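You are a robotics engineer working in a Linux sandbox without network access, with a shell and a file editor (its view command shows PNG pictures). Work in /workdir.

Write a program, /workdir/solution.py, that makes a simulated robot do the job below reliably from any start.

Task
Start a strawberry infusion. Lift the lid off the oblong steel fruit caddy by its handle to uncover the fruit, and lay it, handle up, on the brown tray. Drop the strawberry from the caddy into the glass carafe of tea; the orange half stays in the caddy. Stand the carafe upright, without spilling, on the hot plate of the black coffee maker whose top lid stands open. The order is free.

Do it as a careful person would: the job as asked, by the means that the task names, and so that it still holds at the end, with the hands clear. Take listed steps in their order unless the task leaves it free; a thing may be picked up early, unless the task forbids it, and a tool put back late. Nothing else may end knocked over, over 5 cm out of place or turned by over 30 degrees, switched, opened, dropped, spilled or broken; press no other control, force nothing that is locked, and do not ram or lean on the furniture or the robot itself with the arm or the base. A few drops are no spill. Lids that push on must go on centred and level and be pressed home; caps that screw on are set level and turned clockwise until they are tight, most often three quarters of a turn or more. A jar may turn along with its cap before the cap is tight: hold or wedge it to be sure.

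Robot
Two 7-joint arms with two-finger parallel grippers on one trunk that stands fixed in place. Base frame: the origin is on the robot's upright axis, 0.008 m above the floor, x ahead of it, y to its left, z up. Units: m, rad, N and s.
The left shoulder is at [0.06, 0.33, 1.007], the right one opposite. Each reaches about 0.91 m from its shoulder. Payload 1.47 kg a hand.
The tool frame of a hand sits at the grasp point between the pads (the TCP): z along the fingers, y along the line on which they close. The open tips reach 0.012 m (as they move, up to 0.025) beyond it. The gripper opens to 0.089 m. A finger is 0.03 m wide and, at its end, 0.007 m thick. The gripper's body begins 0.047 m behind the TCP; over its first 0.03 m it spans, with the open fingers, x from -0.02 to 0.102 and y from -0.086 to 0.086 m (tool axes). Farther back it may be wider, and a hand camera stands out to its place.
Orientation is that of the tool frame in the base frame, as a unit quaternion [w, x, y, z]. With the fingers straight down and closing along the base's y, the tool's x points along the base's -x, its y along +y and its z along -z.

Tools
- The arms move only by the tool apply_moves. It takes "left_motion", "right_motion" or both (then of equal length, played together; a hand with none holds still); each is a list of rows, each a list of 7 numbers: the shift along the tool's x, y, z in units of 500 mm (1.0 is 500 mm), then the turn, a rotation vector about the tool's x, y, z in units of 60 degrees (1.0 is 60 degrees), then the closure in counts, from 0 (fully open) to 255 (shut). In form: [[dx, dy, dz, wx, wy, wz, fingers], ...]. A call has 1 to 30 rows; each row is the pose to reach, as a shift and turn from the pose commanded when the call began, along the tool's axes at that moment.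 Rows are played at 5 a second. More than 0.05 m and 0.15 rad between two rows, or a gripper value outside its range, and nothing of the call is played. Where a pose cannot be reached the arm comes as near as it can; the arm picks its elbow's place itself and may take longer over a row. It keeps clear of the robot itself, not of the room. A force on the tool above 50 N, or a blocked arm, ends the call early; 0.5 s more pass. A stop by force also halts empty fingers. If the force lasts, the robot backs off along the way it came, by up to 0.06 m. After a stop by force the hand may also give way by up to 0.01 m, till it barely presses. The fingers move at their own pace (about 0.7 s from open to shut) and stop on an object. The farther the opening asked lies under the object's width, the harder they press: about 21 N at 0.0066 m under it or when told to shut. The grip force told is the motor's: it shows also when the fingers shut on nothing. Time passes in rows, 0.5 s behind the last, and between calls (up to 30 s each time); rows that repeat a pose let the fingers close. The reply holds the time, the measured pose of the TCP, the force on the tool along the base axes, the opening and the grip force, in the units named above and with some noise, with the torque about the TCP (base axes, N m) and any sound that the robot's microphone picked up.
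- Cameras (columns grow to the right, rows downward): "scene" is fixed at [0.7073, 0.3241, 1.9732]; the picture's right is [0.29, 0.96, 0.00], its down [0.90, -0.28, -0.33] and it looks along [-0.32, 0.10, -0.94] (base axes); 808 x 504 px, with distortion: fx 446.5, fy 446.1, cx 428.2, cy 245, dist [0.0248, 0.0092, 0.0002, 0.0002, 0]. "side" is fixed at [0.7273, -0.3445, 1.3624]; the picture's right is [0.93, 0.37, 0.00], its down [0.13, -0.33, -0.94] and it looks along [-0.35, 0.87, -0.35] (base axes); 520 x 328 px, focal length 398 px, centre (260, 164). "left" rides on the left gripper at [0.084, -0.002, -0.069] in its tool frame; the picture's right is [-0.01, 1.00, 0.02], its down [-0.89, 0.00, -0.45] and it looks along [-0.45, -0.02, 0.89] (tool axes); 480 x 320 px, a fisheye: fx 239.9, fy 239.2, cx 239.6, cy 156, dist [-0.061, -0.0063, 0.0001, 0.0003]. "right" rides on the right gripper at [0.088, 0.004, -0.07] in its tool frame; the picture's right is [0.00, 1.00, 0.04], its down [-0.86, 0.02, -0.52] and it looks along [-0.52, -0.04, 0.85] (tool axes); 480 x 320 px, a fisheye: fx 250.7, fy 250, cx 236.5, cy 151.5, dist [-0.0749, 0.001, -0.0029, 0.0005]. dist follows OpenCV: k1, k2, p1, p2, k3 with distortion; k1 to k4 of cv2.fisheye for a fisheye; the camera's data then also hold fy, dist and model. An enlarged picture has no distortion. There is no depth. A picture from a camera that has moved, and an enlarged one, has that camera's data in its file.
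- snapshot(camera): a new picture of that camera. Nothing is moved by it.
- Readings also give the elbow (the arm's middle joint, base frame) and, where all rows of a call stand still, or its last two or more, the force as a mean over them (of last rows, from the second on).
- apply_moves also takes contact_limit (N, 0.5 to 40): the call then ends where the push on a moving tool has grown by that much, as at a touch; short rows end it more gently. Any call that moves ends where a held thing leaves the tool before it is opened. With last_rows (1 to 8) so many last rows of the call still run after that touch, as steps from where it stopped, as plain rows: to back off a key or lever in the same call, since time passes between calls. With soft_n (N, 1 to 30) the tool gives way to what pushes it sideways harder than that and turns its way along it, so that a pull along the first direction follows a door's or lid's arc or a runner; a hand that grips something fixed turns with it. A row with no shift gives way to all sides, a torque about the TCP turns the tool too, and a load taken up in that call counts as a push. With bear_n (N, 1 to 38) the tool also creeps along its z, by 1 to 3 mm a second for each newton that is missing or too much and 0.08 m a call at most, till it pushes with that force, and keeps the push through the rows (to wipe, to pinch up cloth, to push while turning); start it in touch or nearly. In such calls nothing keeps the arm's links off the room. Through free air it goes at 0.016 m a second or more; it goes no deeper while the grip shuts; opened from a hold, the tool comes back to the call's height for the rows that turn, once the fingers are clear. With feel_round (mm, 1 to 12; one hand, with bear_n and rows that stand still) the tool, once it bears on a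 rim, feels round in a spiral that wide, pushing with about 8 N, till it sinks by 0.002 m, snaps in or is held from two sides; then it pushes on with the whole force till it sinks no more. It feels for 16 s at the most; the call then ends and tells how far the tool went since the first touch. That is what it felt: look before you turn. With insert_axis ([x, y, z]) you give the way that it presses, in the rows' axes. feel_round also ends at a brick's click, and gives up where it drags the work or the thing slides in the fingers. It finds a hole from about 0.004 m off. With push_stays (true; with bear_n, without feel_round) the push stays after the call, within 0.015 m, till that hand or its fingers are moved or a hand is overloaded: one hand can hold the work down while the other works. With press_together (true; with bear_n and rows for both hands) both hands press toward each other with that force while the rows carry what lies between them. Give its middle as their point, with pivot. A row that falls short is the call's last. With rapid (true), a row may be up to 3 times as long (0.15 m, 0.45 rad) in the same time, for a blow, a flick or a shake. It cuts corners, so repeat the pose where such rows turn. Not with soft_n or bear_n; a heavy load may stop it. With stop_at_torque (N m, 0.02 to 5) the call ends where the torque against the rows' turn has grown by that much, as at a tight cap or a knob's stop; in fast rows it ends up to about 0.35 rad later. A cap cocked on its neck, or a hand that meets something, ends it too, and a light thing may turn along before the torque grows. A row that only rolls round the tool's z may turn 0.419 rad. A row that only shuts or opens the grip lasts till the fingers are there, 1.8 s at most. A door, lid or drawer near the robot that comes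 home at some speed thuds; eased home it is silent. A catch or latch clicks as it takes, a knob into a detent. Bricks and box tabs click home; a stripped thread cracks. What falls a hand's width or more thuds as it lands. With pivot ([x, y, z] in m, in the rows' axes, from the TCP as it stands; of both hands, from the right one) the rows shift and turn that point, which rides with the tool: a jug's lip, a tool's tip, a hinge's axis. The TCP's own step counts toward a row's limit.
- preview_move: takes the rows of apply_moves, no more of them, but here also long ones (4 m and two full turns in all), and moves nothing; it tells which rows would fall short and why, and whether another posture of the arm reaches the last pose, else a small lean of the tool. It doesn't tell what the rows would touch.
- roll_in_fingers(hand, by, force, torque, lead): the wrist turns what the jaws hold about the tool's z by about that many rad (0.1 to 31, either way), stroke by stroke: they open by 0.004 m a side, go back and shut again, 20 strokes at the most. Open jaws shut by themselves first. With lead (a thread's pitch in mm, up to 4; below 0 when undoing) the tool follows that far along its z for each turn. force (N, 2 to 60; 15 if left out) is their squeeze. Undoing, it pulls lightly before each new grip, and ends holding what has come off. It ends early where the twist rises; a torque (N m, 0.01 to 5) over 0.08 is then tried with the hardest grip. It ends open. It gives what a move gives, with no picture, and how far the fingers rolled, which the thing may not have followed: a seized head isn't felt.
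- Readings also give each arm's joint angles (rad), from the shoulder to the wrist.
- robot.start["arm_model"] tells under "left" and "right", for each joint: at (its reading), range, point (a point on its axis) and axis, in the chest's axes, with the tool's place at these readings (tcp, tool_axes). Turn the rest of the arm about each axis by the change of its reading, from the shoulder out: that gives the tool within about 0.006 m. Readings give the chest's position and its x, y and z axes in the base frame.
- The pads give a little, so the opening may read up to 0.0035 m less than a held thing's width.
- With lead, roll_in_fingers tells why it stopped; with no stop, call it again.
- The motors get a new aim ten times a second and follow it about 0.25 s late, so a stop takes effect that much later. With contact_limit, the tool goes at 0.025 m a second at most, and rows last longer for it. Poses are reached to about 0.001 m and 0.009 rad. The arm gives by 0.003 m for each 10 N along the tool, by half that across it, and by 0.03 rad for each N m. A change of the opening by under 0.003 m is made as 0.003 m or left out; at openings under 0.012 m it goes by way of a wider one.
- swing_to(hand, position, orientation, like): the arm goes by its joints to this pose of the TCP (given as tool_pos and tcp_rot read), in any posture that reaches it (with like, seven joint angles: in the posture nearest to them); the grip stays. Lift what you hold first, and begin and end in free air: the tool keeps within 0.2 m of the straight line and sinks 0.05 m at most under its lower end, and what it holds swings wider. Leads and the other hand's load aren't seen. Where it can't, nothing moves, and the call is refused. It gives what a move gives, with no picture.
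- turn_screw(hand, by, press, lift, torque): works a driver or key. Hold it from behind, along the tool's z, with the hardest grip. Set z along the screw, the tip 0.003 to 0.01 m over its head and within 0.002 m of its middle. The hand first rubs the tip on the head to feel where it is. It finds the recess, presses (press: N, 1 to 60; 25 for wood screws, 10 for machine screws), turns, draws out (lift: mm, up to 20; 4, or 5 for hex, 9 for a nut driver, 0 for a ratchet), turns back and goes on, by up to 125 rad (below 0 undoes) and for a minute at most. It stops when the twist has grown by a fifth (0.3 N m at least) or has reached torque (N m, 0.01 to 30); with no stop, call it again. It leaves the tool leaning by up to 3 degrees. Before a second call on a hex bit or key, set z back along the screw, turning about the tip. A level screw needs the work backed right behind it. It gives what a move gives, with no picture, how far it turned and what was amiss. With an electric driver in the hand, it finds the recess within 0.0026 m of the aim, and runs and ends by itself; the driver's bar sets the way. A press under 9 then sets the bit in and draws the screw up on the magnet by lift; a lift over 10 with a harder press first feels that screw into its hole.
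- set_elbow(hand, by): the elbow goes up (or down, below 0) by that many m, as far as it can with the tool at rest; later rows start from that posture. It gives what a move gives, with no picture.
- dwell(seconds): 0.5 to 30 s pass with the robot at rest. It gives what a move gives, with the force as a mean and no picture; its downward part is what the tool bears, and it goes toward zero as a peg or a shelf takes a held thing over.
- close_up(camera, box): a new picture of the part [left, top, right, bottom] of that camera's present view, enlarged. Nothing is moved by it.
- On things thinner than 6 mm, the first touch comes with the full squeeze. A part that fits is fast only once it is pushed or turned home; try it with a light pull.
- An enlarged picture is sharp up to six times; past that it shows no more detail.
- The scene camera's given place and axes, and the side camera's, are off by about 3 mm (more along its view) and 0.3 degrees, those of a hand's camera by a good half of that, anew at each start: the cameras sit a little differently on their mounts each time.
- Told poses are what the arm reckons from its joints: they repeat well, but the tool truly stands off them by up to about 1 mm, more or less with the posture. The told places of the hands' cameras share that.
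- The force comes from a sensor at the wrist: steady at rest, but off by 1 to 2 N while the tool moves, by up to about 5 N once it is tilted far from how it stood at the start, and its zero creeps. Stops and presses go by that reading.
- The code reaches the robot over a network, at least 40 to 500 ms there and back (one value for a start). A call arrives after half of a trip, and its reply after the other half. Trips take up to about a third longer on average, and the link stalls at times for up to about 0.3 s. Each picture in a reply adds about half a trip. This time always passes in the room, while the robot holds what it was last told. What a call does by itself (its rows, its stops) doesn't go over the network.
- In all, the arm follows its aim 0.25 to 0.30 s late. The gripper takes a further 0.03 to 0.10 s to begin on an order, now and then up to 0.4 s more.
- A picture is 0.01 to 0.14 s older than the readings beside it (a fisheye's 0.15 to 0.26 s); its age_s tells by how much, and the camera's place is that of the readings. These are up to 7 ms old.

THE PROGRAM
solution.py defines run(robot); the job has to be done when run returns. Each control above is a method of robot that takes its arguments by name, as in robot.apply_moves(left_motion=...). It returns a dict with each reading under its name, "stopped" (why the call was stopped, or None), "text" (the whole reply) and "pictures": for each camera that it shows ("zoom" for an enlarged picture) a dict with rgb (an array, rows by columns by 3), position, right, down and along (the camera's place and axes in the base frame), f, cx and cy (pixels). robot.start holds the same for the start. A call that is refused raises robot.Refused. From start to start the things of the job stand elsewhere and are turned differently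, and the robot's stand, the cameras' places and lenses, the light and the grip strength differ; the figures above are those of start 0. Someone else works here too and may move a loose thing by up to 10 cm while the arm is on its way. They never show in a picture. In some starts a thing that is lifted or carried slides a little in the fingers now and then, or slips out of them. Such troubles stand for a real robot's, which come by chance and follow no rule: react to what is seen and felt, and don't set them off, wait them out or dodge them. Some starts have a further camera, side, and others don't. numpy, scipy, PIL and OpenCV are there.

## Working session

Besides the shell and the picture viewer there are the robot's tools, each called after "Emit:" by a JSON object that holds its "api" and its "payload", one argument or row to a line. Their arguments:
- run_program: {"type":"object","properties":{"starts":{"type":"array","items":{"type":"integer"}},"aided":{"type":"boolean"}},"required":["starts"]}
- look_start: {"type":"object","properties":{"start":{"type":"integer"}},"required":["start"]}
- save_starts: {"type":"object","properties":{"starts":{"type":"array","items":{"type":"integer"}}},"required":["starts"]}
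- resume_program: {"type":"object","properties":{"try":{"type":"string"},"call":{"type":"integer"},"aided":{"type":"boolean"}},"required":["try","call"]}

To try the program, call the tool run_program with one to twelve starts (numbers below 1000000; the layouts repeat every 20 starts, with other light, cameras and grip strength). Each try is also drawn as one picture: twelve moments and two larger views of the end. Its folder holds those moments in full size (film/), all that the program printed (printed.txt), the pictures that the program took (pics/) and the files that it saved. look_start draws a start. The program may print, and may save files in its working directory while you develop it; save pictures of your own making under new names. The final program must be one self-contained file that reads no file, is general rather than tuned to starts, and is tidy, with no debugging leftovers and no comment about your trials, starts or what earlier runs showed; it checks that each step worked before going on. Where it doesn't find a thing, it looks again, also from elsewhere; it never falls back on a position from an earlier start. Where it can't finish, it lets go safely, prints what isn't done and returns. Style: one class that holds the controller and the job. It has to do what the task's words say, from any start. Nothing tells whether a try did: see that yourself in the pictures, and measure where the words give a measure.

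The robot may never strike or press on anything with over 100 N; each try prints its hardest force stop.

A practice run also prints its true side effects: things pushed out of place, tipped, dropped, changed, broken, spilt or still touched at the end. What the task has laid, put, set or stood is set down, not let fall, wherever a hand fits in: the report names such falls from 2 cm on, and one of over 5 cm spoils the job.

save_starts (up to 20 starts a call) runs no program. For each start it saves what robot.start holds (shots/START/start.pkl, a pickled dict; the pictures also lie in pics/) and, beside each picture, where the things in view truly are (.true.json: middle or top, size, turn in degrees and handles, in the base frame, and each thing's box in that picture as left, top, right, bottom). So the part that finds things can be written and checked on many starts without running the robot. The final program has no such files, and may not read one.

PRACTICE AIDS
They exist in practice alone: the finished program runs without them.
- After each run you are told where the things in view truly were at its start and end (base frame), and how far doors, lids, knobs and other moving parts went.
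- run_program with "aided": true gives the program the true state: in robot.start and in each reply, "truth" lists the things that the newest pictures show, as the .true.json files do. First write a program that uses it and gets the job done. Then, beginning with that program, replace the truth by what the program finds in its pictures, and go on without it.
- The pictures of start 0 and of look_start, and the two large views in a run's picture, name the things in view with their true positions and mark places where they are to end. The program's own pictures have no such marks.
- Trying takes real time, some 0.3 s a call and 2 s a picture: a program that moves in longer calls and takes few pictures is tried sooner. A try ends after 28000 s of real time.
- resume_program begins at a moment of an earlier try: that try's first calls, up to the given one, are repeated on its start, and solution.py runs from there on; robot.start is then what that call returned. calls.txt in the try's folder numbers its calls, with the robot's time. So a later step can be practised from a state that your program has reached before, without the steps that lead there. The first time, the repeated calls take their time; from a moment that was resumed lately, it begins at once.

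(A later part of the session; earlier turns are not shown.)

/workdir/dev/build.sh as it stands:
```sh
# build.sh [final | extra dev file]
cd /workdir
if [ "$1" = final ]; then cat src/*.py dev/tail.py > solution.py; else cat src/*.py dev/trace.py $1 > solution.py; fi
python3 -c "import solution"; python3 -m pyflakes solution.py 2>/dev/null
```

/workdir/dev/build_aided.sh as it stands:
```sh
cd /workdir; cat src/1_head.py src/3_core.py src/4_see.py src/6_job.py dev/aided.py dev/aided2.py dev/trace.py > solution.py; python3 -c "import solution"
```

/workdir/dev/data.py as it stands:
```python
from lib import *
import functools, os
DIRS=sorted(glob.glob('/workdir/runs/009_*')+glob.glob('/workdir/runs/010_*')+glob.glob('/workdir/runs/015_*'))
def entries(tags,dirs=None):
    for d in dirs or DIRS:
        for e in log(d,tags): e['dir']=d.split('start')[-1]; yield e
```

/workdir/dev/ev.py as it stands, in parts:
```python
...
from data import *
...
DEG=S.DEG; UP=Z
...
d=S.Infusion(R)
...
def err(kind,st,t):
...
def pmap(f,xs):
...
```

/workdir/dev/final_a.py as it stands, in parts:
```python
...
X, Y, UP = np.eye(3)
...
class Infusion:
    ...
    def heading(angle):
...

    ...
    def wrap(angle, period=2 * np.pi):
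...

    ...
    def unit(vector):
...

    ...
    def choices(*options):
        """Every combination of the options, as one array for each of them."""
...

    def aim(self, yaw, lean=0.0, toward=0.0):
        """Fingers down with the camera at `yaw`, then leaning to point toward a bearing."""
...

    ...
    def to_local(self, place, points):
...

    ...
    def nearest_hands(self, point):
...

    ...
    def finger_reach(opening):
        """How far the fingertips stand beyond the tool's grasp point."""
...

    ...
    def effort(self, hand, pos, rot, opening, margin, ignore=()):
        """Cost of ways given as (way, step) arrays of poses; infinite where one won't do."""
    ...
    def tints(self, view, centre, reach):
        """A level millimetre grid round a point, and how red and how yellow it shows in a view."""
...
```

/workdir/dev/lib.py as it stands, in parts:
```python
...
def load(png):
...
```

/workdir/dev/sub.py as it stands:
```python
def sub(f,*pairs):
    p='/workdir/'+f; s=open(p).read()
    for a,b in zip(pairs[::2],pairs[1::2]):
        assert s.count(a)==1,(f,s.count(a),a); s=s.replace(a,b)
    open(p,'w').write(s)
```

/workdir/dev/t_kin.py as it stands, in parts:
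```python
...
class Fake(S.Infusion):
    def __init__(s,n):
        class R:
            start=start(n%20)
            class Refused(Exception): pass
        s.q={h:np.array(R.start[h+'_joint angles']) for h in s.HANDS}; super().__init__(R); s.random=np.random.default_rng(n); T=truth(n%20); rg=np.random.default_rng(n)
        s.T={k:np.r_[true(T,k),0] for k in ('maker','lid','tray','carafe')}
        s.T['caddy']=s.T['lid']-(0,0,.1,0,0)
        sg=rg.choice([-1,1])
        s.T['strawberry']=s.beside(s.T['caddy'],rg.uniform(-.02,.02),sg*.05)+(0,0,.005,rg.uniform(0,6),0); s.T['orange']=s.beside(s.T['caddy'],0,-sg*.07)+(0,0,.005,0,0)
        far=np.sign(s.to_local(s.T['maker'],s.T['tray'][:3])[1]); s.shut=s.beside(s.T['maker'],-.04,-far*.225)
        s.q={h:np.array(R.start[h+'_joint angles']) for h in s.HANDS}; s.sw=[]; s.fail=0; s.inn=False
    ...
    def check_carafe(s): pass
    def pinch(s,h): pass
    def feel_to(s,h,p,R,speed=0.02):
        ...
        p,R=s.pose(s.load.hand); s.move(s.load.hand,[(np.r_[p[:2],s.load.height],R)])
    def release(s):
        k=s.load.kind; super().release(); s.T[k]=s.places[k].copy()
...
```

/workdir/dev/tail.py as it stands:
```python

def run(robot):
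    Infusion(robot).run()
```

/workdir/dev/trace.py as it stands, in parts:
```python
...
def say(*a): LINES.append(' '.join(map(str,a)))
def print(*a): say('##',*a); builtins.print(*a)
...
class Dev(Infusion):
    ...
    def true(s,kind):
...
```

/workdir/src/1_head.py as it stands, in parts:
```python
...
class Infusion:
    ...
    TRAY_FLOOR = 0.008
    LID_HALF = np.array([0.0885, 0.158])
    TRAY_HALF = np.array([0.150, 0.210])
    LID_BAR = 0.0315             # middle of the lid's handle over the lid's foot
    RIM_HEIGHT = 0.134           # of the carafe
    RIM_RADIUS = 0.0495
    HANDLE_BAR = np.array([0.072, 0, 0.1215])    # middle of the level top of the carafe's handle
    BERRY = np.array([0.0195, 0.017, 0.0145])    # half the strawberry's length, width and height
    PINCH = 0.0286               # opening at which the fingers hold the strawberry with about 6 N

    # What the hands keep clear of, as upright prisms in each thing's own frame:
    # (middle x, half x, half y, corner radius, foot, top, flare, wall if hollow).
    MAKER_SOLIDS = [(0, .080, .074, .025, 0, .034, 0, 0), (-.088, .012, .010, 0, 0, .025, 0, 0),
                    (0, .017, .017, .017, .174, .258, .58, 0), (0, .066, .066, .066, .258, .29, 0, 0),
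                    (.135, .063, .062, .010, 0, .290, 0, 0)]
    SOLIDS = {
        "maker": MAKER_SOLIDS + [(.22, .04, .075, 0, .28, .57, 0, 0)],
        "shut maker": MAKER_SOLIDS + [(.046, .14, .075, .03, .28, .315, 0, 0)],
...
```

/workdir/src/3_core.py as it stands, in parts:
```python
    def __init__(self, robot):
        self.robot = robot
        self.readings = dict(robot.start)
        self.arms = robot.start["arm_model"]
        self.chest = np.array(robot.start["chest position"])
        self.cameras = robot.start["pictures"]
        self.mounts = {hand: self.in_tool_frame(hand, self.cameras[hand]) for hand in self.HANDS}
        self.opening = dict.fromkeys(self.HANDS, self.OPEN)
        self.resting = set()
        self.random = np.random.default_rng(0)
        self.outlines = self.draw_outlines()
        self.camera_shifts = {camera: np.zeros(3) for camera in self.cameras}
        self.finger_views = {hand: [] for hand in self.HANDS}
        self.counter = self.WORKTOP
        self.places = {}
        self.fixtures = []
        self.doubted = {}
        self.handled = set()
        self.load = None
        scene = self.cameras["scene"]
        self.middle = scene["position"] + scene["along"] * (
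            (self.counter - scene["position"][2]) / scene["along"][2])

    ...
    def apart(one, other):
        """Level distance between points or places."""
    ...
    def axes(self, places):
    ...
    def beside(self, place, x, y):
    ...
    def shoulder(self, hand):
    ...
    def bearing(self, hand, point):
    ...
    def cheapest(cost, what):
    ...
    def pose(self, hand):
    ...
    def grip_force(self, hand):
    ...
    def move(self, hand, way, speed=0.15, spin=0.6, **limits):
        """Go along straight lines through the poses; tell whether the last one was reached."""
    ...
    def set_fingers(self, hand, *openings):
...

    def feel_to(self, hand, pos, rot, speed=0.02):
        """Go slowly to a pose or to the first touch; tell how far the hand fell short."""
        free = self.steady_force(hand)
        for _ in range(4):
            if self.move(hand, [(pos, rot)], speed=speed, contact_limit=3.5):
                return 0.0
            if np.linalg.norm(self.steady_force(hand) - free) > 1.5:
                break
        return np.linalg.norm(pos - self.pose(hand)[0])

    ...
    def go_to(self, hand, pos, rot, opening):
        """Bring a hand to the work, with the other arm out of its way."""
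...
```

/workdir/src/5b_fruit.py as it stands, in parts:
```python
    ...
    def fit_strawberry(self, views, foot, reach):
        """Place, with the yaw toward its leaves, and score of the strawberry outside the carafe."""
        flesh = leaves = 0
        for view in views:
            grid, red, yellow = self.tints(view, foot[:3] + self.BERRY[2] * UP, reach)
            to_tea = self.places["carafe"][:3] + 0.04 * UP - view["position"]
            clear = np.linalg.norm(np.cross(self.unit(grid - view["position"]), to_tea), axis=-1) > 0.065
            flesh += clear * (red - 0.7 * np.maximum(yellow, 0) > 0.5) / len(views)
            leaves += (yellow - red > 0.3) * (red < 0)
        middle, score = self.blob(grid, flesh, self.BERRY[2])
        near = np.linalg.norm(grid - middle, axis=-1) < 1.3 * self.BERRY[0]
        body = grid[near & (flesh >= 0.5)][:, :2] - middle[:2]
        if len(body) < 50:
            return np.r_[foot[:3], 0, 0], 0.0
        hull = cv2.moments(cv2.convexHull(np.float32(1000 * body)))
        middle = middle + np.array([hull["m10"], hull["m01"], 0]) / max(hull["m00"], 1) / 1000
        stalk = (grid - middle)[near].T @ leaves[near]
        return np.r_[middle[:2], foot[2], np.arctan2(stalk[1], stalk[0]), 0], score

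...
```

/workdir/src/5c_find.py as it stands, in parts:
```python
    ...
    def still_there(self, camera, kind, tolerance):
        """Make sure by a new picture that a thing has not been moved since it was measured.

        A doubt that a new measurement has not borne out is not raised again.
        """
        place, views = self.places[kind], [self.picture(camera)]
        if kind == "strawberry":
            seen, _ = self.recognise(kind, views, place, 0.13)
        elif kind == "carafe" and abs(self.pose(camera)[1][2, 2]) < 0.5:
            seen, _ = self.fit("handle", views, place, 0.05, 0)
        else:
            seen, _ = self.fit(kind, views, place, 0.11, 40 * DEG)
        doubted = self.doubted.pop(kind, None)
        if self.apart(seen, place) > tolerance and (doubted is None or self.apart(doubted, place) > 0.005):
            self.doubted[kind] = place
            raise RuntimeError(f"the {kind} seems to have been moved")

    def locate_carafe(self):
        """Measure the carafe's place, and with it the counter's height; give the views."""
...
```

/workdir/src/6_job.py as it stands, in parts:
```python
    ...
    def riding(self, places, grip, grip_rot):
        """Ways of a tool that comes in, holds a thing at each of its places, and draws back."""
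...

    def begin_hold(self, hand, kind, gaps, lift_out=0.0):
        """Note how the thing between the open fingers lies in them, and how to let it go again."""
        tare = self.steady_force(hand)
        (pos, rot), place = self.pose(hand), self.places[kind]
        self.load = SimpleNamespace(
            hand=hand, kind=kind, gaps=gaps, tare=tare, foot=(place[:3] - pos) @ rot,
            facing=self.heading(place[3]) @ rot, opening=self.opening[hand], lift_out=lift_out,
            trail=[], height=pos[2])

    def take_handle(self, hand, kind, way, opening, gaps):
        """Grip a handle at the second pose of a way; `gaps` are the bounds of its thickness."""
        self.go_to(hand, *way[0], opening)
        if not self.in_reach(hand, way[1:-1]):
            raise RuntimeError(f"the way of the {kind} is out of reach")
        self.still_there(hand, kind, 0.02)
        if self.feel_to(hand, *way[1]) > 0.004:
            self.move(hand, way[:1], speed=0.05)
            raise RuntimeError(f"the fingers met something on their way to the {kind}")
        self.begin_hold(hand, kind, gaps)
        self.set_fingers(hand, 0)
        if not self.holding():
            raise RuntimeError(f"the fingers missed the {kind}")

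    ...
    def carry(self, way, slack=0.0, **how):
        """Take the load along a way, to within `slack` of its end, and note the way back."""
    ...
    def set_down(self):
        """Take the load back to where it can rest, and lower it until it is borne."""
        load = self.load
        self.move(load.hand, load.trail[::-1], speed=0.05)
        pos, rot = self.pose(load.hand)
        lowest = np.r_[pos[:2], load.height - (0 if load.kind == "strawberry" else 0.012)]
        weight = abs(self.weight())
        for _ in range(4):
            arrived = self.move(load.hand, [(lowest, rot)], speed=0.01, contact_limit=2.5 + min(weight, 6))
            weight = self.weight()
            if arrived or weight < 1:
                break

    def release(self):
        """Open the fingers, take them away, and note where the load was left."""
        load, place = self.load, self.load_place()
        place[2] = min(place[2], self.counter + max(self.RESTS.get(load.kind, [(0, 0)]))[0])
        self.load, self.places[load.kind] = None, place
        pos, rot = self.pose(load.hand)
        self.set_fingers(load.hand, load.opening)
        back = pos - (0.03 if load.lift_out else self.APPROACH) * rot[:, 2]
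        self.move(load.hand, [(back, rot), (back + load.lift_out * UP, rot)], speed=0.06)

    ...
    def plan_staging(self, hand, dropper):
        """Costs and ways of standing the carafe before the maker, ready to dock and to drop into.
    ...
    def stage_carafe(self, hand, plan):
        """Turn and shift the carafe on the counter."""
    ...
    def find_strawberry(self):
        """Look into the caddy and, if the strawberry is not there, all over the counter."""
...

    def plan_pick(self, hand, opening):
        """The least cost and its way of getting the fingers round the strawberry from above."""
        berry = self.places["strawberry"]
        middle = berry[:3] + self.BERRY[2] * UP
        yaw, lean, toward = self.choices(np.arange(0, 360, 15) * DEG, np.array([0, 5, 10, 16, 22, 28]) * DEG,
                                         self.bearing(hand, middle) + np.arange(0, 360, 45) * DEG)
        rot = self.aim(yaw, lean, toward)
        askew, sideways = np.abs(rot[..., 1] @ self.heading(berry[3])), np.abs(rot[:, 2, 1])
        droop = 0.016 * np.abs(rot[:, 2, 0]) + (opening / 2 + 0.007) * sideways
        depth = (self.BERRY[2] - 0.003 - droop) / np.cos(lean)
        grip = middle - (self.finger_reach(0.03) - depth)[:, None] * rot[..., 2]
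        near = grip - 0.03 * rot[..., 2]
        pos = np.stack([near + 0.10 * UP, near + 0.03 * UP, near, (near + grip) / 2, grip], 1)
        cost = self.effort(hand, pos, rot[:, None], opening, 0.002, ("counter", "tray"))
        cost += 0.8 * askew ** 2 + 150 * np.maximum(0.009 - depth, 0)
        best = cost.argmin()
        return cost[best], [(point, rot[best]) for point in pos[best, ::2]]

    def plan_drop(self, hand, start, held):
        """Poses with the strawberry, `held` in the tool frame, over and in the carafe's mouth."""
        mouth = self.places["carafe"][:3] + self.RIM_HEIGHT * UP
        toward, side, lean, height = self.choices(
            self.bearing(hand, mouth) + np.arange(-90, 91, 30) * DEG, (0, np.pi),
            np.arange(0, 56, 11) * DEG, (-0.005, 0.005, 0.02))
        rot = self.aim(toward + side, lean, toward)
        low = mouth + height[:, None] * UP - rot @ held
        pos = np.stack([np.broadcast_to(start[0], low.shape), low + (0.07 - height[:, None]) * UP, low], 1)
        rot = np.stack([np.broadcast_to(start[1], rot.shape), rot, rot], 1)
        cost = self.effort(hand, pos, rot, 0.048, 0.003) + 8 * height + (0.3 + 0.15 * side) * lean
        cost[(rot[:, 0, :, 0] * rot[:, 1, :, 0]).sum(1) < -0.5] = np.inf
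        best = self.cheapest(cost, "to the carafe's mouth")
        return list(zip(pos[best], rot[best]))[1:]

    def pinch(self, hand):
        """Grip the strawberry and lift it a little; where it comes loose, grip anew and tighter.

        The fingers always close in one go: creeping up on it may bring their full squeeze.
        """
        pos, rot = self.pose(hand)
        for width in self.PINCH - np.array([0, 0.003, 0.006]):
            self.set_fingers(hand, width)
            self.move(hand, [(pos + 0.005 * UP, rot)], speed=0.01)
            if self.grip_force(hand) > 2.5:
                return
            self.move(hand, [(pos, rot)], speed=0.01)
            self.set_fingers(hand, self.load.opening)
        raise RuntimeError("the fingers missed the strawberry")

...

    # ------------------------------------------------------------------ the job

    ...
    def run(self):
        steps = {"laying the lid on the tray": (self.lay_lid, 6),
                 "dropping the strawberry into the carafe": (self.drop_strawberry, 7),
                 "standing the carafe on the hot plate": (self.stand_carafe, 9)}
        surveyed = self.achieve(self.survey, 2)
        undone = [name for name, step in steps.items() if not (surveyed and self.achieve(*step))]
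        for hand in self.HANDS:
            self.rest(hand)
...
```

```bash
cd /workdir/dev; cat > t_wid.py <<'EOF'
from ev import *
import re
def hull(views,place,th,each=False):
    H=[]
    for v in views:
        g,red,yel=d.tints(v,place[:3]+d.BERRY[2]*UP,0.035); m=(red-0.7*np.maximum(yel,0)>th)&(np.linalg.norm(g[...,:2]-place[:2],axis=-1)<.027); H.append(m)
    return g,H
rows=[]; ims=[]
for r in sorted(glob.glob('/workdir/runs/03[127]_*')):
    tr=open(r+'/trace.txt').read().split('\n')
    F=[[float(x) for x in re.search(r'gap (\S+) (\S+)',tr[i+1]).groups()] for i,l in enumerate(tr) if l.startswith('pinch')]
    L=log(r,['strawberry close','strawberry near']); k=0
    for a,e in zip(L,L[1:]):
        if e['tag']!='strawberry near' or k>=len(F): continue
        h=min(e['poses'],key=lambda h:np.linalg.norm(e['poses'][h][0]-a['place'][:3])); y=e['poses'][h][1][:,1]; y=d.unit(y*(1,1,0))
        g,H=hull(a['views'],a['place'],.5); g2,H2=hull(e['views'],e['place'],.5)
        W=lambda g,m,y=y:1000*np.ptp(g[m]@y)
        ang=d.wrap(np.arctan2(y[1],y[0])-a['place'][3]-np.pi/2,np.pi)/DEG
        print(r[-11:],'ang %3.0f'%ang,'w0 %.1f'%(28.6+F[k][1]/1.6),'union %.1f inter %.1f'%(W(g,H[0]|H[1]),W(g,H[0]&H[1])),'each %.1f %.1f'%(W(g,H[0]),W(g,H[1])),'near %.1f'%W(g2,H2[0])); k+=1
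        if k==1: rows.append([np.mean([W(g,m,d.heading(a['place'][3]+np.pi/2+t*DEG)) for m in H]) for t in range(-90,90,10)])
print(list(range(-90,90,10))); print(np.mean(rows,0).round(1)); print(np.std(rows,0).round(1))
EOF
python3 t_wid.py; awk '$NF!="ok" || /Trouble/' /tmp/rand.txt | cut -c1-250; wc -l /tmp/rand.txt
```

```text
031_start51 ang -56 w0 33.7 union 35.7 inter 31.9 each 33.1 34.5 near 30.9
031_start51 ang -52 w0 33.2 union 35.2 inter 30.1 each 31.5 33.8 near 30.0
031_start51 ang -45 w0 33.4 union 34.5 inter 29.9 each 31.7 32.6 near 29.6
031_start51 ang -48 w0 33.7 union 34.2 inter 29.1 each 30.9 32.5 near 29.1
031_start51 ang -43 w0 32.2 union 32.4 inter 29.6 each 30.5 31.5 near 28.9
031_start51 ang -43 w0 32.4 union 33.4 inter 29.2 each 30.9 31.6 near 29.8
031_start51 ang -23 w0 31.1 union 32.6 inter 29.1 each 30.5 31.1 near 29.7
031_start54 ang  34 w0 35.2 union 33.3 inter 32.2 each 32.2 33.3 near 31.2
031_start58 ang  -0 w0 32.7 union 34.5 inter 32.0 each 32.0 34.5 near 31.8
031_start63 ang  41 w0 36.1 union 36.8 inter 33.3 each 35.4 34.7 near 32.6
031_start65 ang   7 w0 32.9 union 32.9 inter 31.5 each 31.5 32.9 near 31.4
031_start67 ang  29 w0 31.7 union 36.1 inter 32.2 each 34.4 33.9 near 32.9
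032_start21 ang -14 w0 31.9 union 34.9 inter 32.0 each 32.0 34.9 near 33.2
032_start21 ang -11 w0 30.1 union 30.4 inter 29.3 each 29.7 30.0 near 29.4
032_start25 ang  22 w0 32.5 union 32.8 inter 31.8 each 31.8 32.8 near 32.3
032_start25 ang  -2 w0 32.7 union 33.0 inter 30.0 each 30.9 32.1 near 29.8
032_start28 ang  16 w0 32.9 union 33.1 inter 31.0 each 31.0 33.1 near 30.9
032_start28 ang  27 w0 33.0 union 32.9 inter 31.0 each 32.9 31.4 near 32.0
037_start26 ang  -3 w0 32.4 union 33.0 inter 31.5 each 31.5 33.0 near 31.8
037_start33 ang  36 w0 32.0 union 36.1 inter 31.8 each 34.6 33.2 near 32.5
037_start36 ang  19 w0 32.4 union 32.1 inter 31.0 each 31.0 32.1 near 30.0
037_start49 ang  41 w0 33.9 union 35.4 inter 32.4 each 32.4 35.4 near 35.3
[-90, -80, -70, -60, -50, -40, -30, -20, -10, 0, 10, 20, 30, 40, 50, 60, 70, 80]
[34.  35.  35.3 34.9 34.1 33.  32.5 32.5 32.3 32.3 32.4 32.5 32.8 34.  35.2 35.6 35.4 34.5]
[0.6 0.6 0.6 0.6 0.7 0.7 0.5 0.6 0.6 0.5 0.6 0.7 0.9 0.8 0.6 0.6 0.7 0.8]
200 /tmp/rand.txt
```

```bash
cd /workdir/dev; cat > t_thr.py <<'EOF'
from ev import *
E=[e for e in pickle.load(open('/tmp/berries.pkl','rb')) if e['score']>.8]
def est(e,frac,mode,dz=0):
    t=true(e['T'],'strawberry'); p=e['place']; F=[]; lv=0
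    for v in e['views']:
        g,red,yel=d.tints(v,p[:3]+(d.BERRY[2]+dz)*UP,0.035); F.append(red-0.7*np.maximum(yel,0)); lv=lv+(yel-red>.3)*(red<0)
    r=np.linalg.norm(g[...,:2]-p[:2],axis=-1); near=r<1.3*d.BERRY[0]; F=np.array(F)
    f={'max':F.max(0),'min':F.min(0),'mean':F.mean(0)}[mode]; core=np.median(f[r<.012])
    body=g[near&(f>frac*core)][:,:2]-p[:2]
    h=cv2.moments(cv2.convexHull(np.float32(1000*body))); m=p[:2]+np.array([h['m10'],h['m01']])/h['m00']/1000
    st=(g[...,:2]-m)[near].T@lv[near]
    return np.r_[err('strawberry',np.r_[m,p[2],np.arctan2(st[1],st[0])],t),core]
for mode in ('max','mean','min'):
    for frac in (.4,.55,.7,.8):
        A=np.array([est(e,frac,mode) for e in E if e['T']['strawberry']['tilt']<10]); print(mode,frac,'mean',A.mean(0).round(1),'sd',A.std(0).round(1),'max',abs(A[:,1]).max().round(1))
EOF
python3 t_thr.py; grep -h "strawberry near" ../runs/0{17,19,32,37}*/trace.txt | sed 's/.*err//; s/  */ /g' | tr '\n' ' '
```

```text
max 0.4 mean [ 0.9 -1.5  1.7  7.2  1.2] sd [0.7 1.1 1.2 3.5 0.1] max 3.6
max 0.55 mean [ 0.8 -1.4  1.7  7.1  1.2] sd [0.8 1.1 1.2 3.5 0.1] max 3.6
max 0.7 mean [ 0.7 -1.5  1.7  7.2  1.2] sd [0.8 1.1 1.2 3.6 0.1] max 3.9
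max 0.8 mean [ 0.6 -1.6  1.7  7.5  1.2] sd [0.9 1.2 1.2 3.8 0.1] max 4.1
mean 0.4 mean [ 1.  -1.1  1.7  6.1  1.1] sd [0.7 1.1 1.2 3.2 0.1] max 3.2
mean 0.55 mean [ 1.2 -1.1  1.7  6.1  1.1] sd [0.7 1.  1.2 3.  0.1] max 3.1
mean 0.7 mean [ 1.3 -1.2  1.7  6.4  1.1] sd [0.7 1.  1.2 3.1 0.1] max 3.1
mean 0.8 mean [ 1.3 -1.3  1.7  6.8  1.1] sd [0.8 1.1 1.2 3.3 0.1] max 3.5
min 0.4 mean [ 1.6 -0.8  1.7  5.2  1.1] sd [0.8 1.  1.2 2.8 0.1] max 2.6
min 0.55 mean [ 1.6 -0.9  1.7  5.5  1.1] sd [0.8 1.  1.2 2.9 0.1] max 2.7
min 0.7 mean [ 1.6 -1.   1.7  6.   1.1] sd [0.8 1.  1.2 3.  0.1] max 2.9
min 0.8 mean [ 1.5 -1.1  1.7  6.3  1.1] sd [0.8 1.  1.2 3.  0.1] max 3.0
 [ 2.3 -1.2 2.3 0.1]  [ 2.4 -1.3 2.5 2.4]  [ 0.7 0.8 1.1 -0.9]  [ 2.8 -0.2 3.5 0.6]  [ 3.3 0.1 2.4 -5. ]  [ 1.8 -1.3 1.6 2.8]  [ 3.3 -0.2 2.4 -2. ]  [2.1 0.6 1.3 0. ]  [ 1.8 -1.1 0.4 2. ]  [ 2.8 -0.6 1.7 0.8]  [ 1.1 0. -0.3 0.9]  [ -0.6 -1. 24.1 143. ]  [ 0.5 0.9 0.9 -4.7]  [2.3 0.2 0.8 3.4]  [ 2.3 -0.6 0.1 3.8]  [ 0.1 2.7 21.5 116. ]  [ 3.1 0.4 0.4 -1.5]  [ 5.7 -0.2 4.6 2.4]  [2.5 0.3 1. 2.6]  [ 3.9 0.5 4.4 -3.3]  [1.5 1. 0.8 2.2]  [ 1.6 0.9 1.8 -1. ]  [ 2.7 1.2 1. -2. ]  [ 2. -2.1 2.4 -56. ] 
```

```bash
cd /workdir/dev; cat > t_pick.py <<'EOF'
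from ev import *
E=[e for e in pickle.load(open('/tmp/berries.pkl','rb')) if e['score']>.8 and e['T']['strawberry']['tilt']<10]
seen=set()
def one(e):
    d.places=dict(e['places']); d.fixtures=e['fixtures']; d.counter=e['counter']
    t=np.r_[true(e['T'],'strawberry'),0]; d.places['caddy']=np.r_[true(e['T'],'caddy'),0]; d.places['strawberry']=berry=t
    hand=d.nearest_hands(d.places['carafe'])[0]; out=[]
    for opening in (.048,.043):
        middle = berry[:3] + d.BERRY[2] * UP
        yaw, lean, toward = d.choices(berry[3]+np.add.outer([0,180],np.arange(-40,41,10)).ravel()*DEG, np.arange(0,37,4) * DEG, np.arange(0, 360, 30) * DEG+d.places['caddy'][3])
        rot = d.aim(yaw, lean, toward)
        askew, sideways = np.abs(rot[..., 1] @ d.heading(berry[3])), np.abs(rot[:, 2, 1])
        droop = 0.016 * np.abs(rot[:, 2, 0]) + (opening / 2 + 0.007) * sideways
        depth = (d.BERRY[2] - 0.003 - droop) / np.cos(lean)
        grip = middle - (d.finger_reach(0.03) - depth)[:, None] * rot[..., 2]
        near = grip - 0.03 * rot[..., 2]
        pos = np.stack([near + 0.10 * UP, near + 0.03 * UP, near, (near + grip) / 2, grip], 1)
        ok = np.isfinite(d.effort(hand, pos, rot[:, None], opening, 0.002, ("counter", "tray")))
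        for lim in (12,22,32,42):
            m=ok&(askew<np.sin(lim*DEG)); i=np.argmax(np.where(m,depth,-1))
            out.append('%4.1f(%2d,%2d)'%(1e3*depth[i],lean[i]/DEG+.5,np.arcsin(sideways[i])/DEG) if m.any() else '     -     ')
        out.append('|')
    return '%s %s %s'%(e['dir'],(1000*d.to_local(d.places['caddy'],t[:3])[:2]).round(),' '.join(out))
U={}
for e in E: U.setdefault(int(e['dir'][-2:])%20,e)
for x in pmap(one,list(U.values())): print(x)
EOF
python3 t_pick.py
```

```text
016_start33 [-11.  41.] 10.2( 4, 0) 10.2( 4, 0) 10.2( 4, 0) 10.2( 4, 0) | 10.2( 4, 0) 10.2( 4, 0) 10.2( 4, 0) 10.2( 4, 0) |
016_start34 [ 8. 86.]  2.2(16,15)  2.6(16,15)  4.9(12,11)  6.7(12, 3) |  2.8(16,15)  3.4(16,15)  4.3(16, 6)  6.8(12, 3) |
017_start27 [-6. 79.]  2.0(16,15)  2.7(16,10)  5.5(12, 5)  8.0( 8, 2) |  2.7(16,15)  3.2(16,10)  5.8(12, 5)  8.1( 8, 2) |
017_start31 [-7. 88.] -2.6(24,23) -1.8(24,23) -1.8(24,23) -1.8(24,23) |      -       1.4(20,19)  1.4(20,19)  1.4(20,19) |
017_start38 [-10.  48.] 10.3( 4, 0) 10.3( 4, 0) 10.3( 4, 0) 10.3( 4, 0) | 10.3( 4, 0) 10.3( 4, 0) 10.3( 4, 0) 10.3( 4, 0) |
017_start40 [-21.  70.]  4.6(12, 8)  7.2( 8, 4)  8.1(12, 0)  8.1(12, 0) |  7.1( 8, 5)  7.4( 8, 4)  8.1(12, 0)  8.1(12, 0) |
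017_start42 [-13.  83.]      -           -           -           -      |      -           -           -           -      |
017_start44 [-20.  63.]  8.1( 8, 2) 10.1( 4, 0) 10.1( 4, 0) 10.1( 4, 0) |  9.8( 4, 1) 10.1( 4, 0) 10.4( 4, 0) 10.4( 4, 0) |
017_start45 [-12.  41.] 10.2( 4, 0) 10.2( 4, 0) 10.2( 4, 0) 10.2( 4, 0) | 10.2( 4, 0) 10.2( 4, 0) 10.2( 4, 0) 10.2( 4, 0) |
017_start46 [-13.  44.] 10.3( 4, 0) 10.3( 4, 0) 10.3( 4, 0) 10.3( 4, 0) | 10.3( 4, 0) 10.3( 4, 0) 10.3( 4, 0) 10.3( 4, 0) |
032_start21 [-15.  63.]  8.3( 8, 2)  9.0( 8, 0)  9.6( 4, 1) 10.2( 4, 0) |  8.4( 8, 2)  9.7( 4, 1)  9.7( 4, 1) 10.2( 4, 0) |
032_start28 [-24.  69.]      -           -           -           -      |      -           -           -           -      |
037_start36 [-1. 48.]  9.1( 8, 0)  9.1( 8, 0) 10.2( 4, 0) 10.2( 4, 0) |  9.1( 8, 0)  9.1( 8, 0) 10.2( 4, 0) 10.2( 4, 0) |
037_start49 [-5. 75.]  2.1(16,15)  5.1(12, 7)  7.6( 8, 3)  8.2( 8, 2) |  5.0(12, 8)  5.4(12, 7)  7.8( 8, 3)  9.4( 4, 2) |
```

```bash
cd /workdir/dev; python3 - <<'EOF'
from sub import sub
s=open('../src/6_job.py').read()
i=s.index('    def plan_pick'); j=s.index('    def plan_drop'); k=s.index('    def pinch'); l=s.index('    # ------------------------------------------------------------------ the job')
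pick='''    def plan_pick(self, hand):
        """The least cost and its way of getting the fingers round the strawberry from above."""
        berry = self.places["strawberry"]
        middle = berry[:3] + self.BERRY[2] * UP
        yaw, lean, toward = self.choices(berry[3] + np.arange(0, 360, 12) * DEG,
                                         np.array([0, 5, 10, 16, 22, 28]) * DEG,
                                         self.bearing(hand, middle) + np.arange(0, 360, 45) * DEG)
        rot = self.aim(yaw, lean, toward)
        askew, sideways = np.abs(rot[..., 1] @ self.heading(berry[3])), np.abs(rot[:, 2, 1])
        droop = 0.016 * np.abs(rot[:, 2, 0]) + (self.STRADDLE / 2 + 0.007) * sideways
        depth = (self.BERRY[2] - 0.003 - droop) / np.cos(lean)
        grip = middle - (self.finger_reach(0.03) - depth)[:, None] * rot[..., 2]
        near = grip - 0.03 * rot[..., 2]
        pos = np.stack([near + 0.10 * UP, near + 0.03 * UP, near, (near + grip) / 2, grip], 1)
        cost = self.effort(hand, pos, rot[:, None], self.STRADDLE, 0.002, ("counter", "tray"))
        cost += askew ** 2 + 3 * np.clip(askew - 0.42, 0, 0.3) + 150 * np.maximum(0.009 - depth, 0)
        best = cost.argmin()
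        return cost[best], [(point, rot[best]) for point in pos[best, ::2]]

'''
rest='''    def straddle_strawberry(self, hand, way):
        """Bring the open fingers round the strawberry, just over what it lies on."""
        (above, rot), (near, _), (grip, _) = way
        self.go_to(hand, above, rot, self.STRADDLE)
        offset = self.still_there(hand, "strawberry", 0.008)
        aside = np.clip(offset @ rot[:, 1], -0.002, 0.002) * rot[:, 1]
        if (self.feel_to(hand, near + aside, rot)
                or self.feel_to(hand, grip + aside + 0.014 * rot[:, 2], rot, 0.008) > 0.024):
            height = max(self.pose(hand)[0][2], near[2])
            self.move(hand, [(np.r_[near[:2], height], rot), (above, rot)], speed=0.06)
            raise RuntimeError("the fingers met something on their way to the strawberry")
        self.move(hand, [(self.pose(hand)[0] + 0.003 * UP, rot)])

    def nudge_strawberry(self, hand):
        """Push the strawberry from the caddy's end, where no square grip fits; tell whether that was done."""
        (pos, rot), berry, caddy = self.pose(hand), self.places["strawberry"], self.places["caddy"]
        x, y, _ = self.to_local(caddy, berry[:3])
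        if self.nudges == 2 or abs(x) > 0.066 or not 0.066 < abs(y) < 0.129:
            return False
        across, part = self.choices(np.linspace(-0.03, 0.03, 7), (1, 0.7, 0.4, 0))
        goals = np.tile(berry, (len(part), 1))
        goals[:, :2] = [self.beside(caddy, spot, 0.04 * np.sign(y))[:2] for spot in across]
        goals[:, 3] += part * self.wrap(caddy[3] - np.arctan2(rot[1, 0], rot[0, 0]), np.pi)
        pos, rot = self.riding(np.linspace(berry, goals, 5, axis=1),
                               self.to_local(berry, pos), self.axes(berry).T @ rot)
        cost = self.effort(hand, pos[:, 2:], rot[:, 2:], self.STRADDLE, 0.001, ("strawberry", "counter"))
        best = np.argmin(cost - part + 10 * np.abs(across - x))
        if not np.isfinite(cost[best]):
            return False
        self.nudges += 1
        self.move(hand, zip(pos[best, 2:-1], rot[best, 2:-1]), speed=0.015, spin=0.25, contact_limit=5)
        self.draw_back(hand, 0.03, 0.10)
        return True

    def pinch(self, hand):
        """Grip the strawberry too gently to dent it; where it comes loose, grip anew and tighter.

        It is wider when taken askew.  The fingers always close in one go, because
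        creeping up on a thing may bring their full squeeze.
        """
        pos, rot = self.pose(hand)
        first = self.PINCH + np.interp(abs(self.load.facing[1]), (0.5, 0.7), (0, 0.002))
        for width in first - np.array([0, 0.0025, 0.005]):
            self.set_fingers(hand, width)
            self.move(hand, [(pos + 0.005 * UP, rot)], speed=0.01)
            if self.grip_force(hand) > 2.8:
                return
            self.move(hand, [(pos, rot)], speed=0.01)
            self.set_fingers(hand, self.STRADDLE)
        raise RuntimeError("the fingers missed the strawberry")

    def drop_strawberry(self):
        """Tell whether the strawberry is in the tea; where it isn't, take it a step on."""
        views = self.locate_carafe()
        if "strawberry" in self.handled and max(map(self.strawberry_in_tea, views)) > 0.35:
            return True
        self.find_strawberry()
        carafe = self.places["carafe"]
        hands = self.nearest_hands(carafe)
        costs, ways = zip(*map(self.plan_pick, hands))
        too_far = np.array([self.apart(carafe, self.shoulder(hand)) > 0.85 for hand in hands])
        best = self.cheapest(costs + 1.5 * too_far, "to the strawberry")
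        hand, way = hands[best], ways[best]
        if too_far[best]:
            self.stage_carafe(hands[0], self.plan_staging(hands[0], hand))
            return False
        above, near, (grip, rot) = way
        held = (self.places["strawberry"][:3] + self.BERRY[2] * UP - grip) @ rot
        hover, low = self.plan_drop(hand, above, held)
        self.straddle_strawberry(hand, way)
        if self.nudge_strawberry(hand):
            return False
        self.begin_hold(hand, "strawberry", (0.021, 0.044), way_out=(0.03, 0.08))
        self.pinch(hand)
        self.carry([near, (above[0] + 0.04 * UP, rot)], speed=0.08)
        self.carry([hover], speed=0.12)
        self.still_there(hand, "carafe", 0.015)
        self.carry([low], slack=0.012, speed=0.025, contact_limit=4)
        self.load.way_out = (0.03, 0.04)
        self.release()
        return False

'''
open('../src/6_job.py','w').write(s[:i]+pick+s[j:k]+rest+s[l:])
sub('src/6_job.py','''self.effort(hand, pos, rot, 0.048, 0.003)''','''self.effort(hand, pos, rot, self.STRADDLE, 0.003)''',
'''gaps, lift_out=0.0):''','''gaps, way_out):''','''lift_out=lift_out,''','''way_out=way_out,''',
'''        self.begin_hold(hand, kind, gaps)
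''','''        self.begin_hold(hand, kind, gaps, way_out=(self.APPROACH, 0))
''',
'''        pos, rot = self.pose(load.hand)
        self.set_fingers(load.hand, load.opening)
        back = pos - (0.03 if load.lift_out else self.APPROACH) * rot[:, 2]
        self.move(load.hand, [(back, rot), (back + load.lift_out * UP, rot)], speed=0.06)
''','''        self.set_fingers(load.hand, load.opening)
        self.draw_back(load.hand, *load.way_out)
''')
sub('src/3_core.py','''    def feel_to(''','''    def draw_back(self, hand, back, up):
        """Take a hand back along its fingers, and then up."""
        pos, rot = self.pose(hand)
        pos -= back * rot[:, 2]
        self.move(hand, [(pos, rot), (pos + up * UP, rot)], speed=0.06)

    def feel_to(''','''        self.handled = set()
''','''        self.handled = set()
        self.nudges = 0
''')
sub('src/1_head.py','''    PINCH = 0.0286               # opening at which the fingers hold the strawberry with about 6 N
''','''    STRADDLE = 0.048             # opening with which the fingers go round the strawberry
    PINCH = 0.0289               # opening at which they hold it with about 6 N
''')
sub('src/5c_find.py','''        """Make sure by a new picture that a thing has not been moved since it was measured.

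        A doubt''','''        """Make sure by a new picture that a thing has not been moved; give how far off it shows.

        A doubt''','''seems to have been moved")
''','''seems to have been moved")
        return (seen - place)[:3]
''')
sub('dev/trace.py','''    def pinch(s,h):''','''    def nudge_strawberry(s,h):
        a=s.true('strawberry'); r=super().nudge_strawberry(h); b=s.true('strawberry')
        say('## nudge',r,*([] if a is None else [((1000*s.to_local(s.true('caddy'),x[:3])).round(),round(s.wrap(x[3]-s.true('caddy')[3],np.pi)/DEG),round(x[4]/DEG)) for x in (a,b)])); return r
    def pinch(s,h): say('askew',round(np.arcsin(s.load.facing[1])/DEG));''')
sub('dev/t_kin.py','''sg*.05)''','''sg*rg.uniform(.04,.095))''','''(0,0,.005,rg.uniform(0,6),0)''','''(0,0,.005,rg.uniform(-.1,.1),0)''','''    def release(s):''','''    def nudge_strawberry(s,h):
        y=s.to_local(s.T['caddy'],s.T['strawberry'][:3]); R0=s.pose(h)[1]; r=super().nudge_strawberry(h); k=lambda R:round(s.wrap(s.T['caddy'][3]-np.arctan2(R[1,0],R[0,0]),np.pi)/DEG)
        print('N' if r else 'G',(1000*y[:2]).round(),k(R0),k(s.pose(h)[1]) if r else '')
        if r: s.T['strawberry'][:2]=s.beside(s.T['caddy'],y[0],np.sign(y[1])*.047)[:2]
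        return r
    def release(s):''')
EOF
python3 t_kin.py 0 30 2>&1 | sed 's/swings.*fails/f/; s/long.*cpu [0-9]*//; s/  */ /g' | cut -c1-200
```

```text
multiprocessing.pool.RemoteTraceback: 
"""
Traceback (most recent call last):
 File "/workdir/dev/t_kin.py", line 59, in one
 with contextlib.redirect_stdout(o): f.run()
 ~~~~~^^
 File "<string>", line 1257, in run
 File "<string>", line 1244, in achieve
 File "<string>", line 1225, in drop_strawberry
 File "/workdir/dev/t_kin.py", line 51, in nudge_strawberry
 y=s.to_local(s.T['caddy'],s.T['strawberry'][:3]); R0=s.pose(h)[1]; r=super().nudge_strawberry(h); k=lambda R:round(s.wrap(s.T['caddy'][3]-np.arctan2(R[1,0],R[0,0]),np.pi)/DEG)
 ~~~~~~~~~~~~~~~~~~~~~~~~^^^
 File "<string>", line 1185, in nudge_strawberry
 File "/workdir/dev/t_kin.py", line 31, in move
 if len(way): s.q[h]=s.posture(h,way[-1][0][None],way[-1][1][None])[0][0]
 ~~~^^^^^
TypeError: object of type 'zip' has no len()
"""

The above exception was the direct cause of the following exception:

Traceback (most recent call last):
 File "/workdir/dev/t_kin.py", line 63, in <module>
 for x in pmap(one,range(int(sys.argv[1]),int(sys.argv[2]))): print(x)
 ~~~~^^^^^^^^^^^^^^^^^^^^^^^^^^^^^^^^^^^^^^^^^^^^^^
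 File "/workdir/dev/ev.py", line 19, in pmap
 with mp.Pool(os.cpu_count()) as p: return p.map(f,xs)
 ~~~~~^^^^^^
TypeError: object of type 'zip' has no len()
```

```bash
cd /workdir/dev; python3 - <<'EOF'
from sub import sub
sub('dev/t_kin.py','''        if len(way):''','''        way=list(way)
        if len(way):''',"k(R0),k(s","k(R0),'side',round(np.arcsin(R0[2,1])/DEG),k(s")
sub('src/6_job.py','''    def plan_pick(''','''    def needs_nudge(self):
        """Tell whether the strawberry lies so near the caddy's end that no square grip fits."""
        x, y, _ = np.abs(self.to_local(self.places["caddy"], self.places["strawberry"][:3]))
        return x < 0.066 < y < 0.129 and self.nudges < 2

    def plan_pick(''','''        cost += askew ** 2 + 3 * np.clip(askew - 0.42, 0, 0.3) + 150 * np.maximum(0.009 - depth, 0)
''','''        cost += 0.8 * askew ** 2 + 150 * np.maximum(0.009 - depth, 0)
        cost += 3 * (sideways if self.needs_nudge() else np.clip(askew - 0.42, 0, 0.3))
''','''        """Push the strawberry from the caddy's end, where no square grip fits; tell whether that was done."""
''','''        """With the fingers round it, push the strawberry toward the caddy's middle, if there is room to."""
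''','''        if self.nudges == 2 or abs(x) > 0.066 or not 0.066 < abs(y) < 0.129:
            return False
''','','''        if self.nudge_strawberry(hand):''','''        if self.needs_nudge() and self.nudge_strawberry(hand):''','''(self.drop_strawberry, 7)''','''(self.drop_strawberry, 9)''')
sub('src/5b_fruit.py','(flesh >= 0.5)','(flesh > 0.5)')
EOF
python3 t_kin.py 0 40 2>&1 | sed 's/swings.*fails/f/; s/long.*cpu [0-9]*//; s/  */ /g' | cut -c1-200
```

```text
0 f 0 ok 
1 f 0 ok 
2 f 0 N [-8. 85.] 52 side 2 16 ok 
3 f 0 N [-11. 84.] 47 side 2 0 ok 
4 f 0 N [ 0. 94.] 18 side -21 0 ok 
5 f 0 N [12. 68.] -34 side 3 0 ok 
6 f 0 ok 
7 f 0 N [16. 83.] -45 side 3 0 ok 
8 f 0 ok 
9 f 0 N [ -9. -73.] -39 side 0 0 ok 
10 f 0 N [-12. 86.] 52 side 2 52 ok 
11 f 0 N [ -0. -73.] 53 side 1 0 ok 
12 f 0 ok 
13 f 0 N [14. 85.] -45 side -3 0 ok 
14 f 0 N [ -6. -79.] -40 side -2 0 ok 
15 f 0 ok 
16 f 0 ok 
17 f 0 N [-14. 71.] -34 side -2 0 ok 
18 f 0 ok 
19 f 0 ok 
20 f 0 ok 
21 f 0 N [ 4. -79.] -55 side 3 0 ok 
22 f 0 ok 
23 f 0 ok 
24 f 0 N [ -4. -72.] 36 side 1 0 ok 
25 f 0 ok 
26 f 0 ok 
27 f 0 ok 
28 f 0 N [15. 82.] -42 side -5 0 ok 
29 f 0 N [ 0. 69.] -45 side -1 0 ok 
30 f 0 ok 
31 f 0 N [-17. 77.] 48 side 1 0 ok 
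32 f 0 ok 
33 f 0 G [ 3. 90.] 63 side -4 ok 
34 f 0 ok 
35 f 0 N [ -2. -91.] 42 side 9 0 ok 
36 f 0 N [ -4. -89.] -47 side -5 0 ok 
37 f 0 ok 
38 f 0 N [-10. -80.] -37 side -2 -37 ok 
39 f 0 ok 
```

```bash
cd /workdir; sh dev/build.sh
```

```text
(no output)
```

Emit:
{"api": "run_program", "payload": {
  "starts": [49,27,31,34,42],
  "aided": true
}}

```text
start 49: the program ran to its end; ended at 313 s after 202 calls; force stops 0; side effects: none; picture: runs/044_start49/film.png
truly, at the start (base frame, m): pan lid middle [0.528, 0.377, 0.967], turned 52.0 degrees; serving tray middle [0.788, 0.56, 0.859], turned 134.0 degrees; coffee carafe middle [0.28, 0.729, 0.917], turned -118.0 degrees; front coffee maker hot plate top [0.481, 0.823, 0.884], turned -55.0 degrees
truly, at the end (base frame, m): pan lid middle [0.787, 0.558, 0.877], turned 44.0 degrees; serving tray middle [0.788, 0.56, 0.859], turned 134.0 degrees; strawberry middle [0.482, 0.806, 0.903], turned 158.0 degrees; coffee carafe middle [0.472, 0.849, 0.951], turned -77.0 degrees; front coffee maker hot plate top [0.481, 0.823, 0.884], turned -55.0 degrees
truly, parts that move: front coffee maker switch turns from 0 (shut) to 44 (open) degrees: -0 at the start, -0 to -0 on the way, -0 at the end; middle coffee maker lid turns from 0 (shut) to 100 (open) degrees: -0 at the start, -0 to -0 on the way, -0 at the end; middle coffee maker switch turns from 0 (shut) to 44 (open) degrees: -0 at the start, -0 to -0 on the way, -0 at the end; front coffee maker lid turns from 0 (shut) to 100 (open) degrees: 100 at the start, 100 to 100 on the way, 100 at the end; microwave door turns from 0 (shut) to 95 (open) degrees: 0 at the start, 0 to 0 on the way, 0 at the end; microwave counter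 left sliding door slides from 0 (shut) to 354 (open) mm: 0 at the start, 0 to 0 on the way, 0 at the end; back coffee maker switch turns from 0 (shut) to 44 (open) degrees: -0 at the start, -0 to -0 on the way, -0 at the end
The infusion is started.

start 27: the program ran to its end; ended at 504 s after 300 calls; force stops 0; side effects: none; picture: runs/044_start27/film.png
truly, at the start (base frame, m): pan lid middle [0.604, -0.122, 0.977], turned -9.0 degrees; serving tray middle [0.914, -0.195, 0.869], turned 88.0 degrees; coffee carafe middle [0.672, 0.191, 0.927], turned -25.0 degrees; front coffee maker hot plate top [0.886, 0.205, 0.894], turned -100.0 degrees
truly, at the end (base frame, m): pan lid middle [0.891, -0.199, 0.887], turned -3.0 degrees; serving tray middle [0.914, -0.195, 0.869], turned 88.0 degrees; strawberry middle [0.894, 0.2, 0.915], turned 22.0 degrees; coffee carafe middle [0.863, 0.191, 0.961], turned 30.0 degrees; front coffee maker hot plate top [0.886, 0.205, 0.894], turned -100.0 degrees
truly, parts that move: front coffee maker switch turns from 0 (shut) to 44 (open) degrees: -0 at the start, -0 to -0 on the way, -0 at the end; middle coffee maker lid turns from 0 (shut) to 100 (open) degrees: -0 at the start, -0 to -0 on the way, -0 at the end; middle coffee maker switch turns from 0 (shut) to 44 (open) degrees: -0 at the start, -0 to -0 on the way, -0 at the end; front coffee maker lid turns from 0 (shut) to 100 (open) degrees: 100 at the start, 100 to 100 on the way, 100 at the end; microwave door turns from 0 (shut) to 95 (open) degrees: 0 at the start, 0 to 0 on the way, 0 at the end; microwave timer turns from 0 (shut) to 310 (open) degrees: 0 at the start, 0 to 0 on the way, 0 at the end; microwave counter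 left sliding door slides from 0 (shut) to 354 (open) mm: 0 at the start, 0 to 0 on the way, 0 at the end; back coffee maker switch turns from 0 (shut) to 44 (open) degrees: -0 at the start, -0 to -0 on the way, -0 at the end
Trouble: the lid seems to have been moved.
Trouble: the lid seems to have been moved.
The infusion is started.

start 31: the program ran to its end; ended at 406 s after 253 calls; force stops 0; side effects: none; picture: runs/044_start31/film.png
truly, at the start (base frame, m): pan lid middle [0.589, -0.157, 0.985], turned -14.0 degrees; serving tray middle [0.877, -0.195, 0.878], turned 87.0 degrees; coffee carafe middle [0.611, 0.256, 0.936], turned -157.0 degrees; front coffee maker hot plate top [0.874, 0.205, 0.902], turned -102.0 degrees; food pan middle [0.586, -0.155, 0.918], turned -13.0 degrees
truly, at the end (base frame, m): pan lid middle [0.872, -0.197, 0.896], turned -3.0 degrees; serving tray middle [0.877, -0.195, 0.878], turned 87.0 degrees; strawberry middle [0.905, 0.195, 0.924], turned 140.0 degrees; coffee carafe middle [0.855, 0.191, 0.97], turned 32.0 degrees; front coffee maker hot plate top [0.874, 0.205, 0.902], turned -102.0 degrees
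truly, parts that move: front coffee maker switch turns from 0 (shut) to 44 (open) degrees: -0 at the start, -0 to -0 on the way, -0 at the end; middle coffee maker lid turns from 0 (shut) to 100 (open) degrees: -0 at the start, -0 to -0 on the way, -0 at the end; middle coffee maker switch turns from 0 (shut) to 44 (open) degrees: -0 at the start, -0 to -0 on the way, -0 at the end; front coffee maker lid turns from 0 (shut) to 100 (open) degrees: 100 at the start, 100 to 100 on the way, 100 at the end; microwave door turns from 0 (shut) to 95 (open) degrees: 0 at the start, 0 to 0 on the way, 0 at the end; microwave timer turns from 0 (shut) to 310 (open) degrees: 0 at the start, 0 to 0 on the way, 0 at the end; microwave counter left sliding door slides from 0 (shut) to 354 (open) mm: 0 at the start, 0 to 0 on the way, 0 at the end
The infusion is started.

start 34: the program ran to its end; ended at 325 s after 203 calls; force stops 0; side effects: none; picture: runs/044_start34/film.png
truly, at the start (base frame, m): pan lid middle [0.494, 0.434, 0.987], turned 45.0 degrees; serving tray middle [0.717, 0.634, 0.878], turned 136.0 degrees; coffee carafe middle [0.164, 0.694, 0.937], turned -112.0 degrees; front coffee maker hot plate top [0.369, 0.861, 0.904], turned -48.0 degrees
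truly, at the end (base frame, m): pan lid middle [0.718, 0.631, 0.896], turned 46.0 degrees; serving tray middle [0.717, 0.634, 0.878], turned 136.0 degrees; strawberry middle [0.379, 0.857, 0.923], turned 171.0 degrees; coffee carafe middle [0.349, 0.877, 0.971], turned -51.0 degrees; front coffee maker hot plate top [0.369, 0.861, 0.904], turned -48.0 degrees
truly, parts that move: front coffee maker switch turns from 0 (shut) to 44 (open) degrees: -0 at the start, -0 to -0 on the way, -0 at the end; middle coffee maker lid turns from 0 (shut) to 100 (open) degrees: -0 at the start, -0 to -0 on the way, -0 at the end; middle coffee maker switch turns from 0 (shut) to 44 (open) degrees: -0 at the start, -0 to -0 on the way, -0 at the end; front coffee maker lid turns from 0 (shut) to 100 (open) degrees: 100 at the start, 100 to 100 on the way, 100 at the end; microwave door turns from 0 (shut) to 95 (open) degrees: 0 at the start, 0 to 0 on the way, 0 at the end; microwave counter left sliding door slides from 0 (shut) to 354 (open) mm: 0 at the start, 0 to 0 on the way, 0 at the end; back coffee maker switch turns from 0 (shut) to 44 (open) degrees: -0 at the start, -0 to -0 on the way, -0 at the end; back coffee maker lid turns from 0 (shut) to 100 (open) degrees: -0 at the start, -0 to -0 on the way, -0 at the end
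The infusion is started.

start 42: the program ran to its end; ended at 421 s after 262 calls; force stops 0; side effects: none; picture: runs/044_start42/film.png
truly, at the start (base frame, m): pan lid middle [0.642, -0.096, 0.984], turned 4.0 degrees; serving tray middle [0.915, -0.138, 0.876], turned 93.0 degrees; coffee carafe middle [0.672, 0.224, 0.935], turned -112.0 degrees; front coffee maker hot plate top [0.889, 0.271, 0.901], turned -99.0 degrees
truly, at the end (base frame, m): pan lid middle [0.884, -0.132, 0.894], turned 1.0 degrees; serving tray middle [0.915, -0.138, 0.876], turned 93.0 degrees; strawberry middle [0.893, 0.259, 0.921], turned 101.0 degrees; coffee carafe middle [0.869, 0.257, 0.969], turned 34.0 degrees; front coffee maker hot plate top [0.889, 0.271, 0.901], turned -99.0 degrees
truly, parts that move: front coffee maker switch turns from 0 (shut) to 44 (open) degrees: -0 at the start, -0 to -0 on the way, -0 at the end; middle coffee maker lid turns from 0 (shut) to 100 (open) degrees: -0 at the start, -0 to -0 on the way, -0 at the end; middle coffee maker switch turns from 0 (shut) to 44 (open) degrees: -0 at the start, -0 to -0 on the way, -0 at the end; front coffee maker lid turns from 0 (shut) to 100 (open) degrees: 100 at the start, 100 to 100 on the way, 100 at the end; microwave door turns from 0 (shut) to 95 (open) degrees: 0 at the start, 0 to 0 on the way, 0 at the end; microwave timer turns from 0 (shut) to 310 (open) degrees: 0 at the start, 0 to 0 on the way, 0 at the end; microwave counter left sliding door slides from 0 (shut) to 354 (open) mm: 0 at the start, 0 to 0 on the way, 0 at the end; coffee counter right sliding door slides from 0 (shut) to 369 (open) mm: 0 at the start, 0 to 0 on the way, 0 at the end
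The infusion is started.
```

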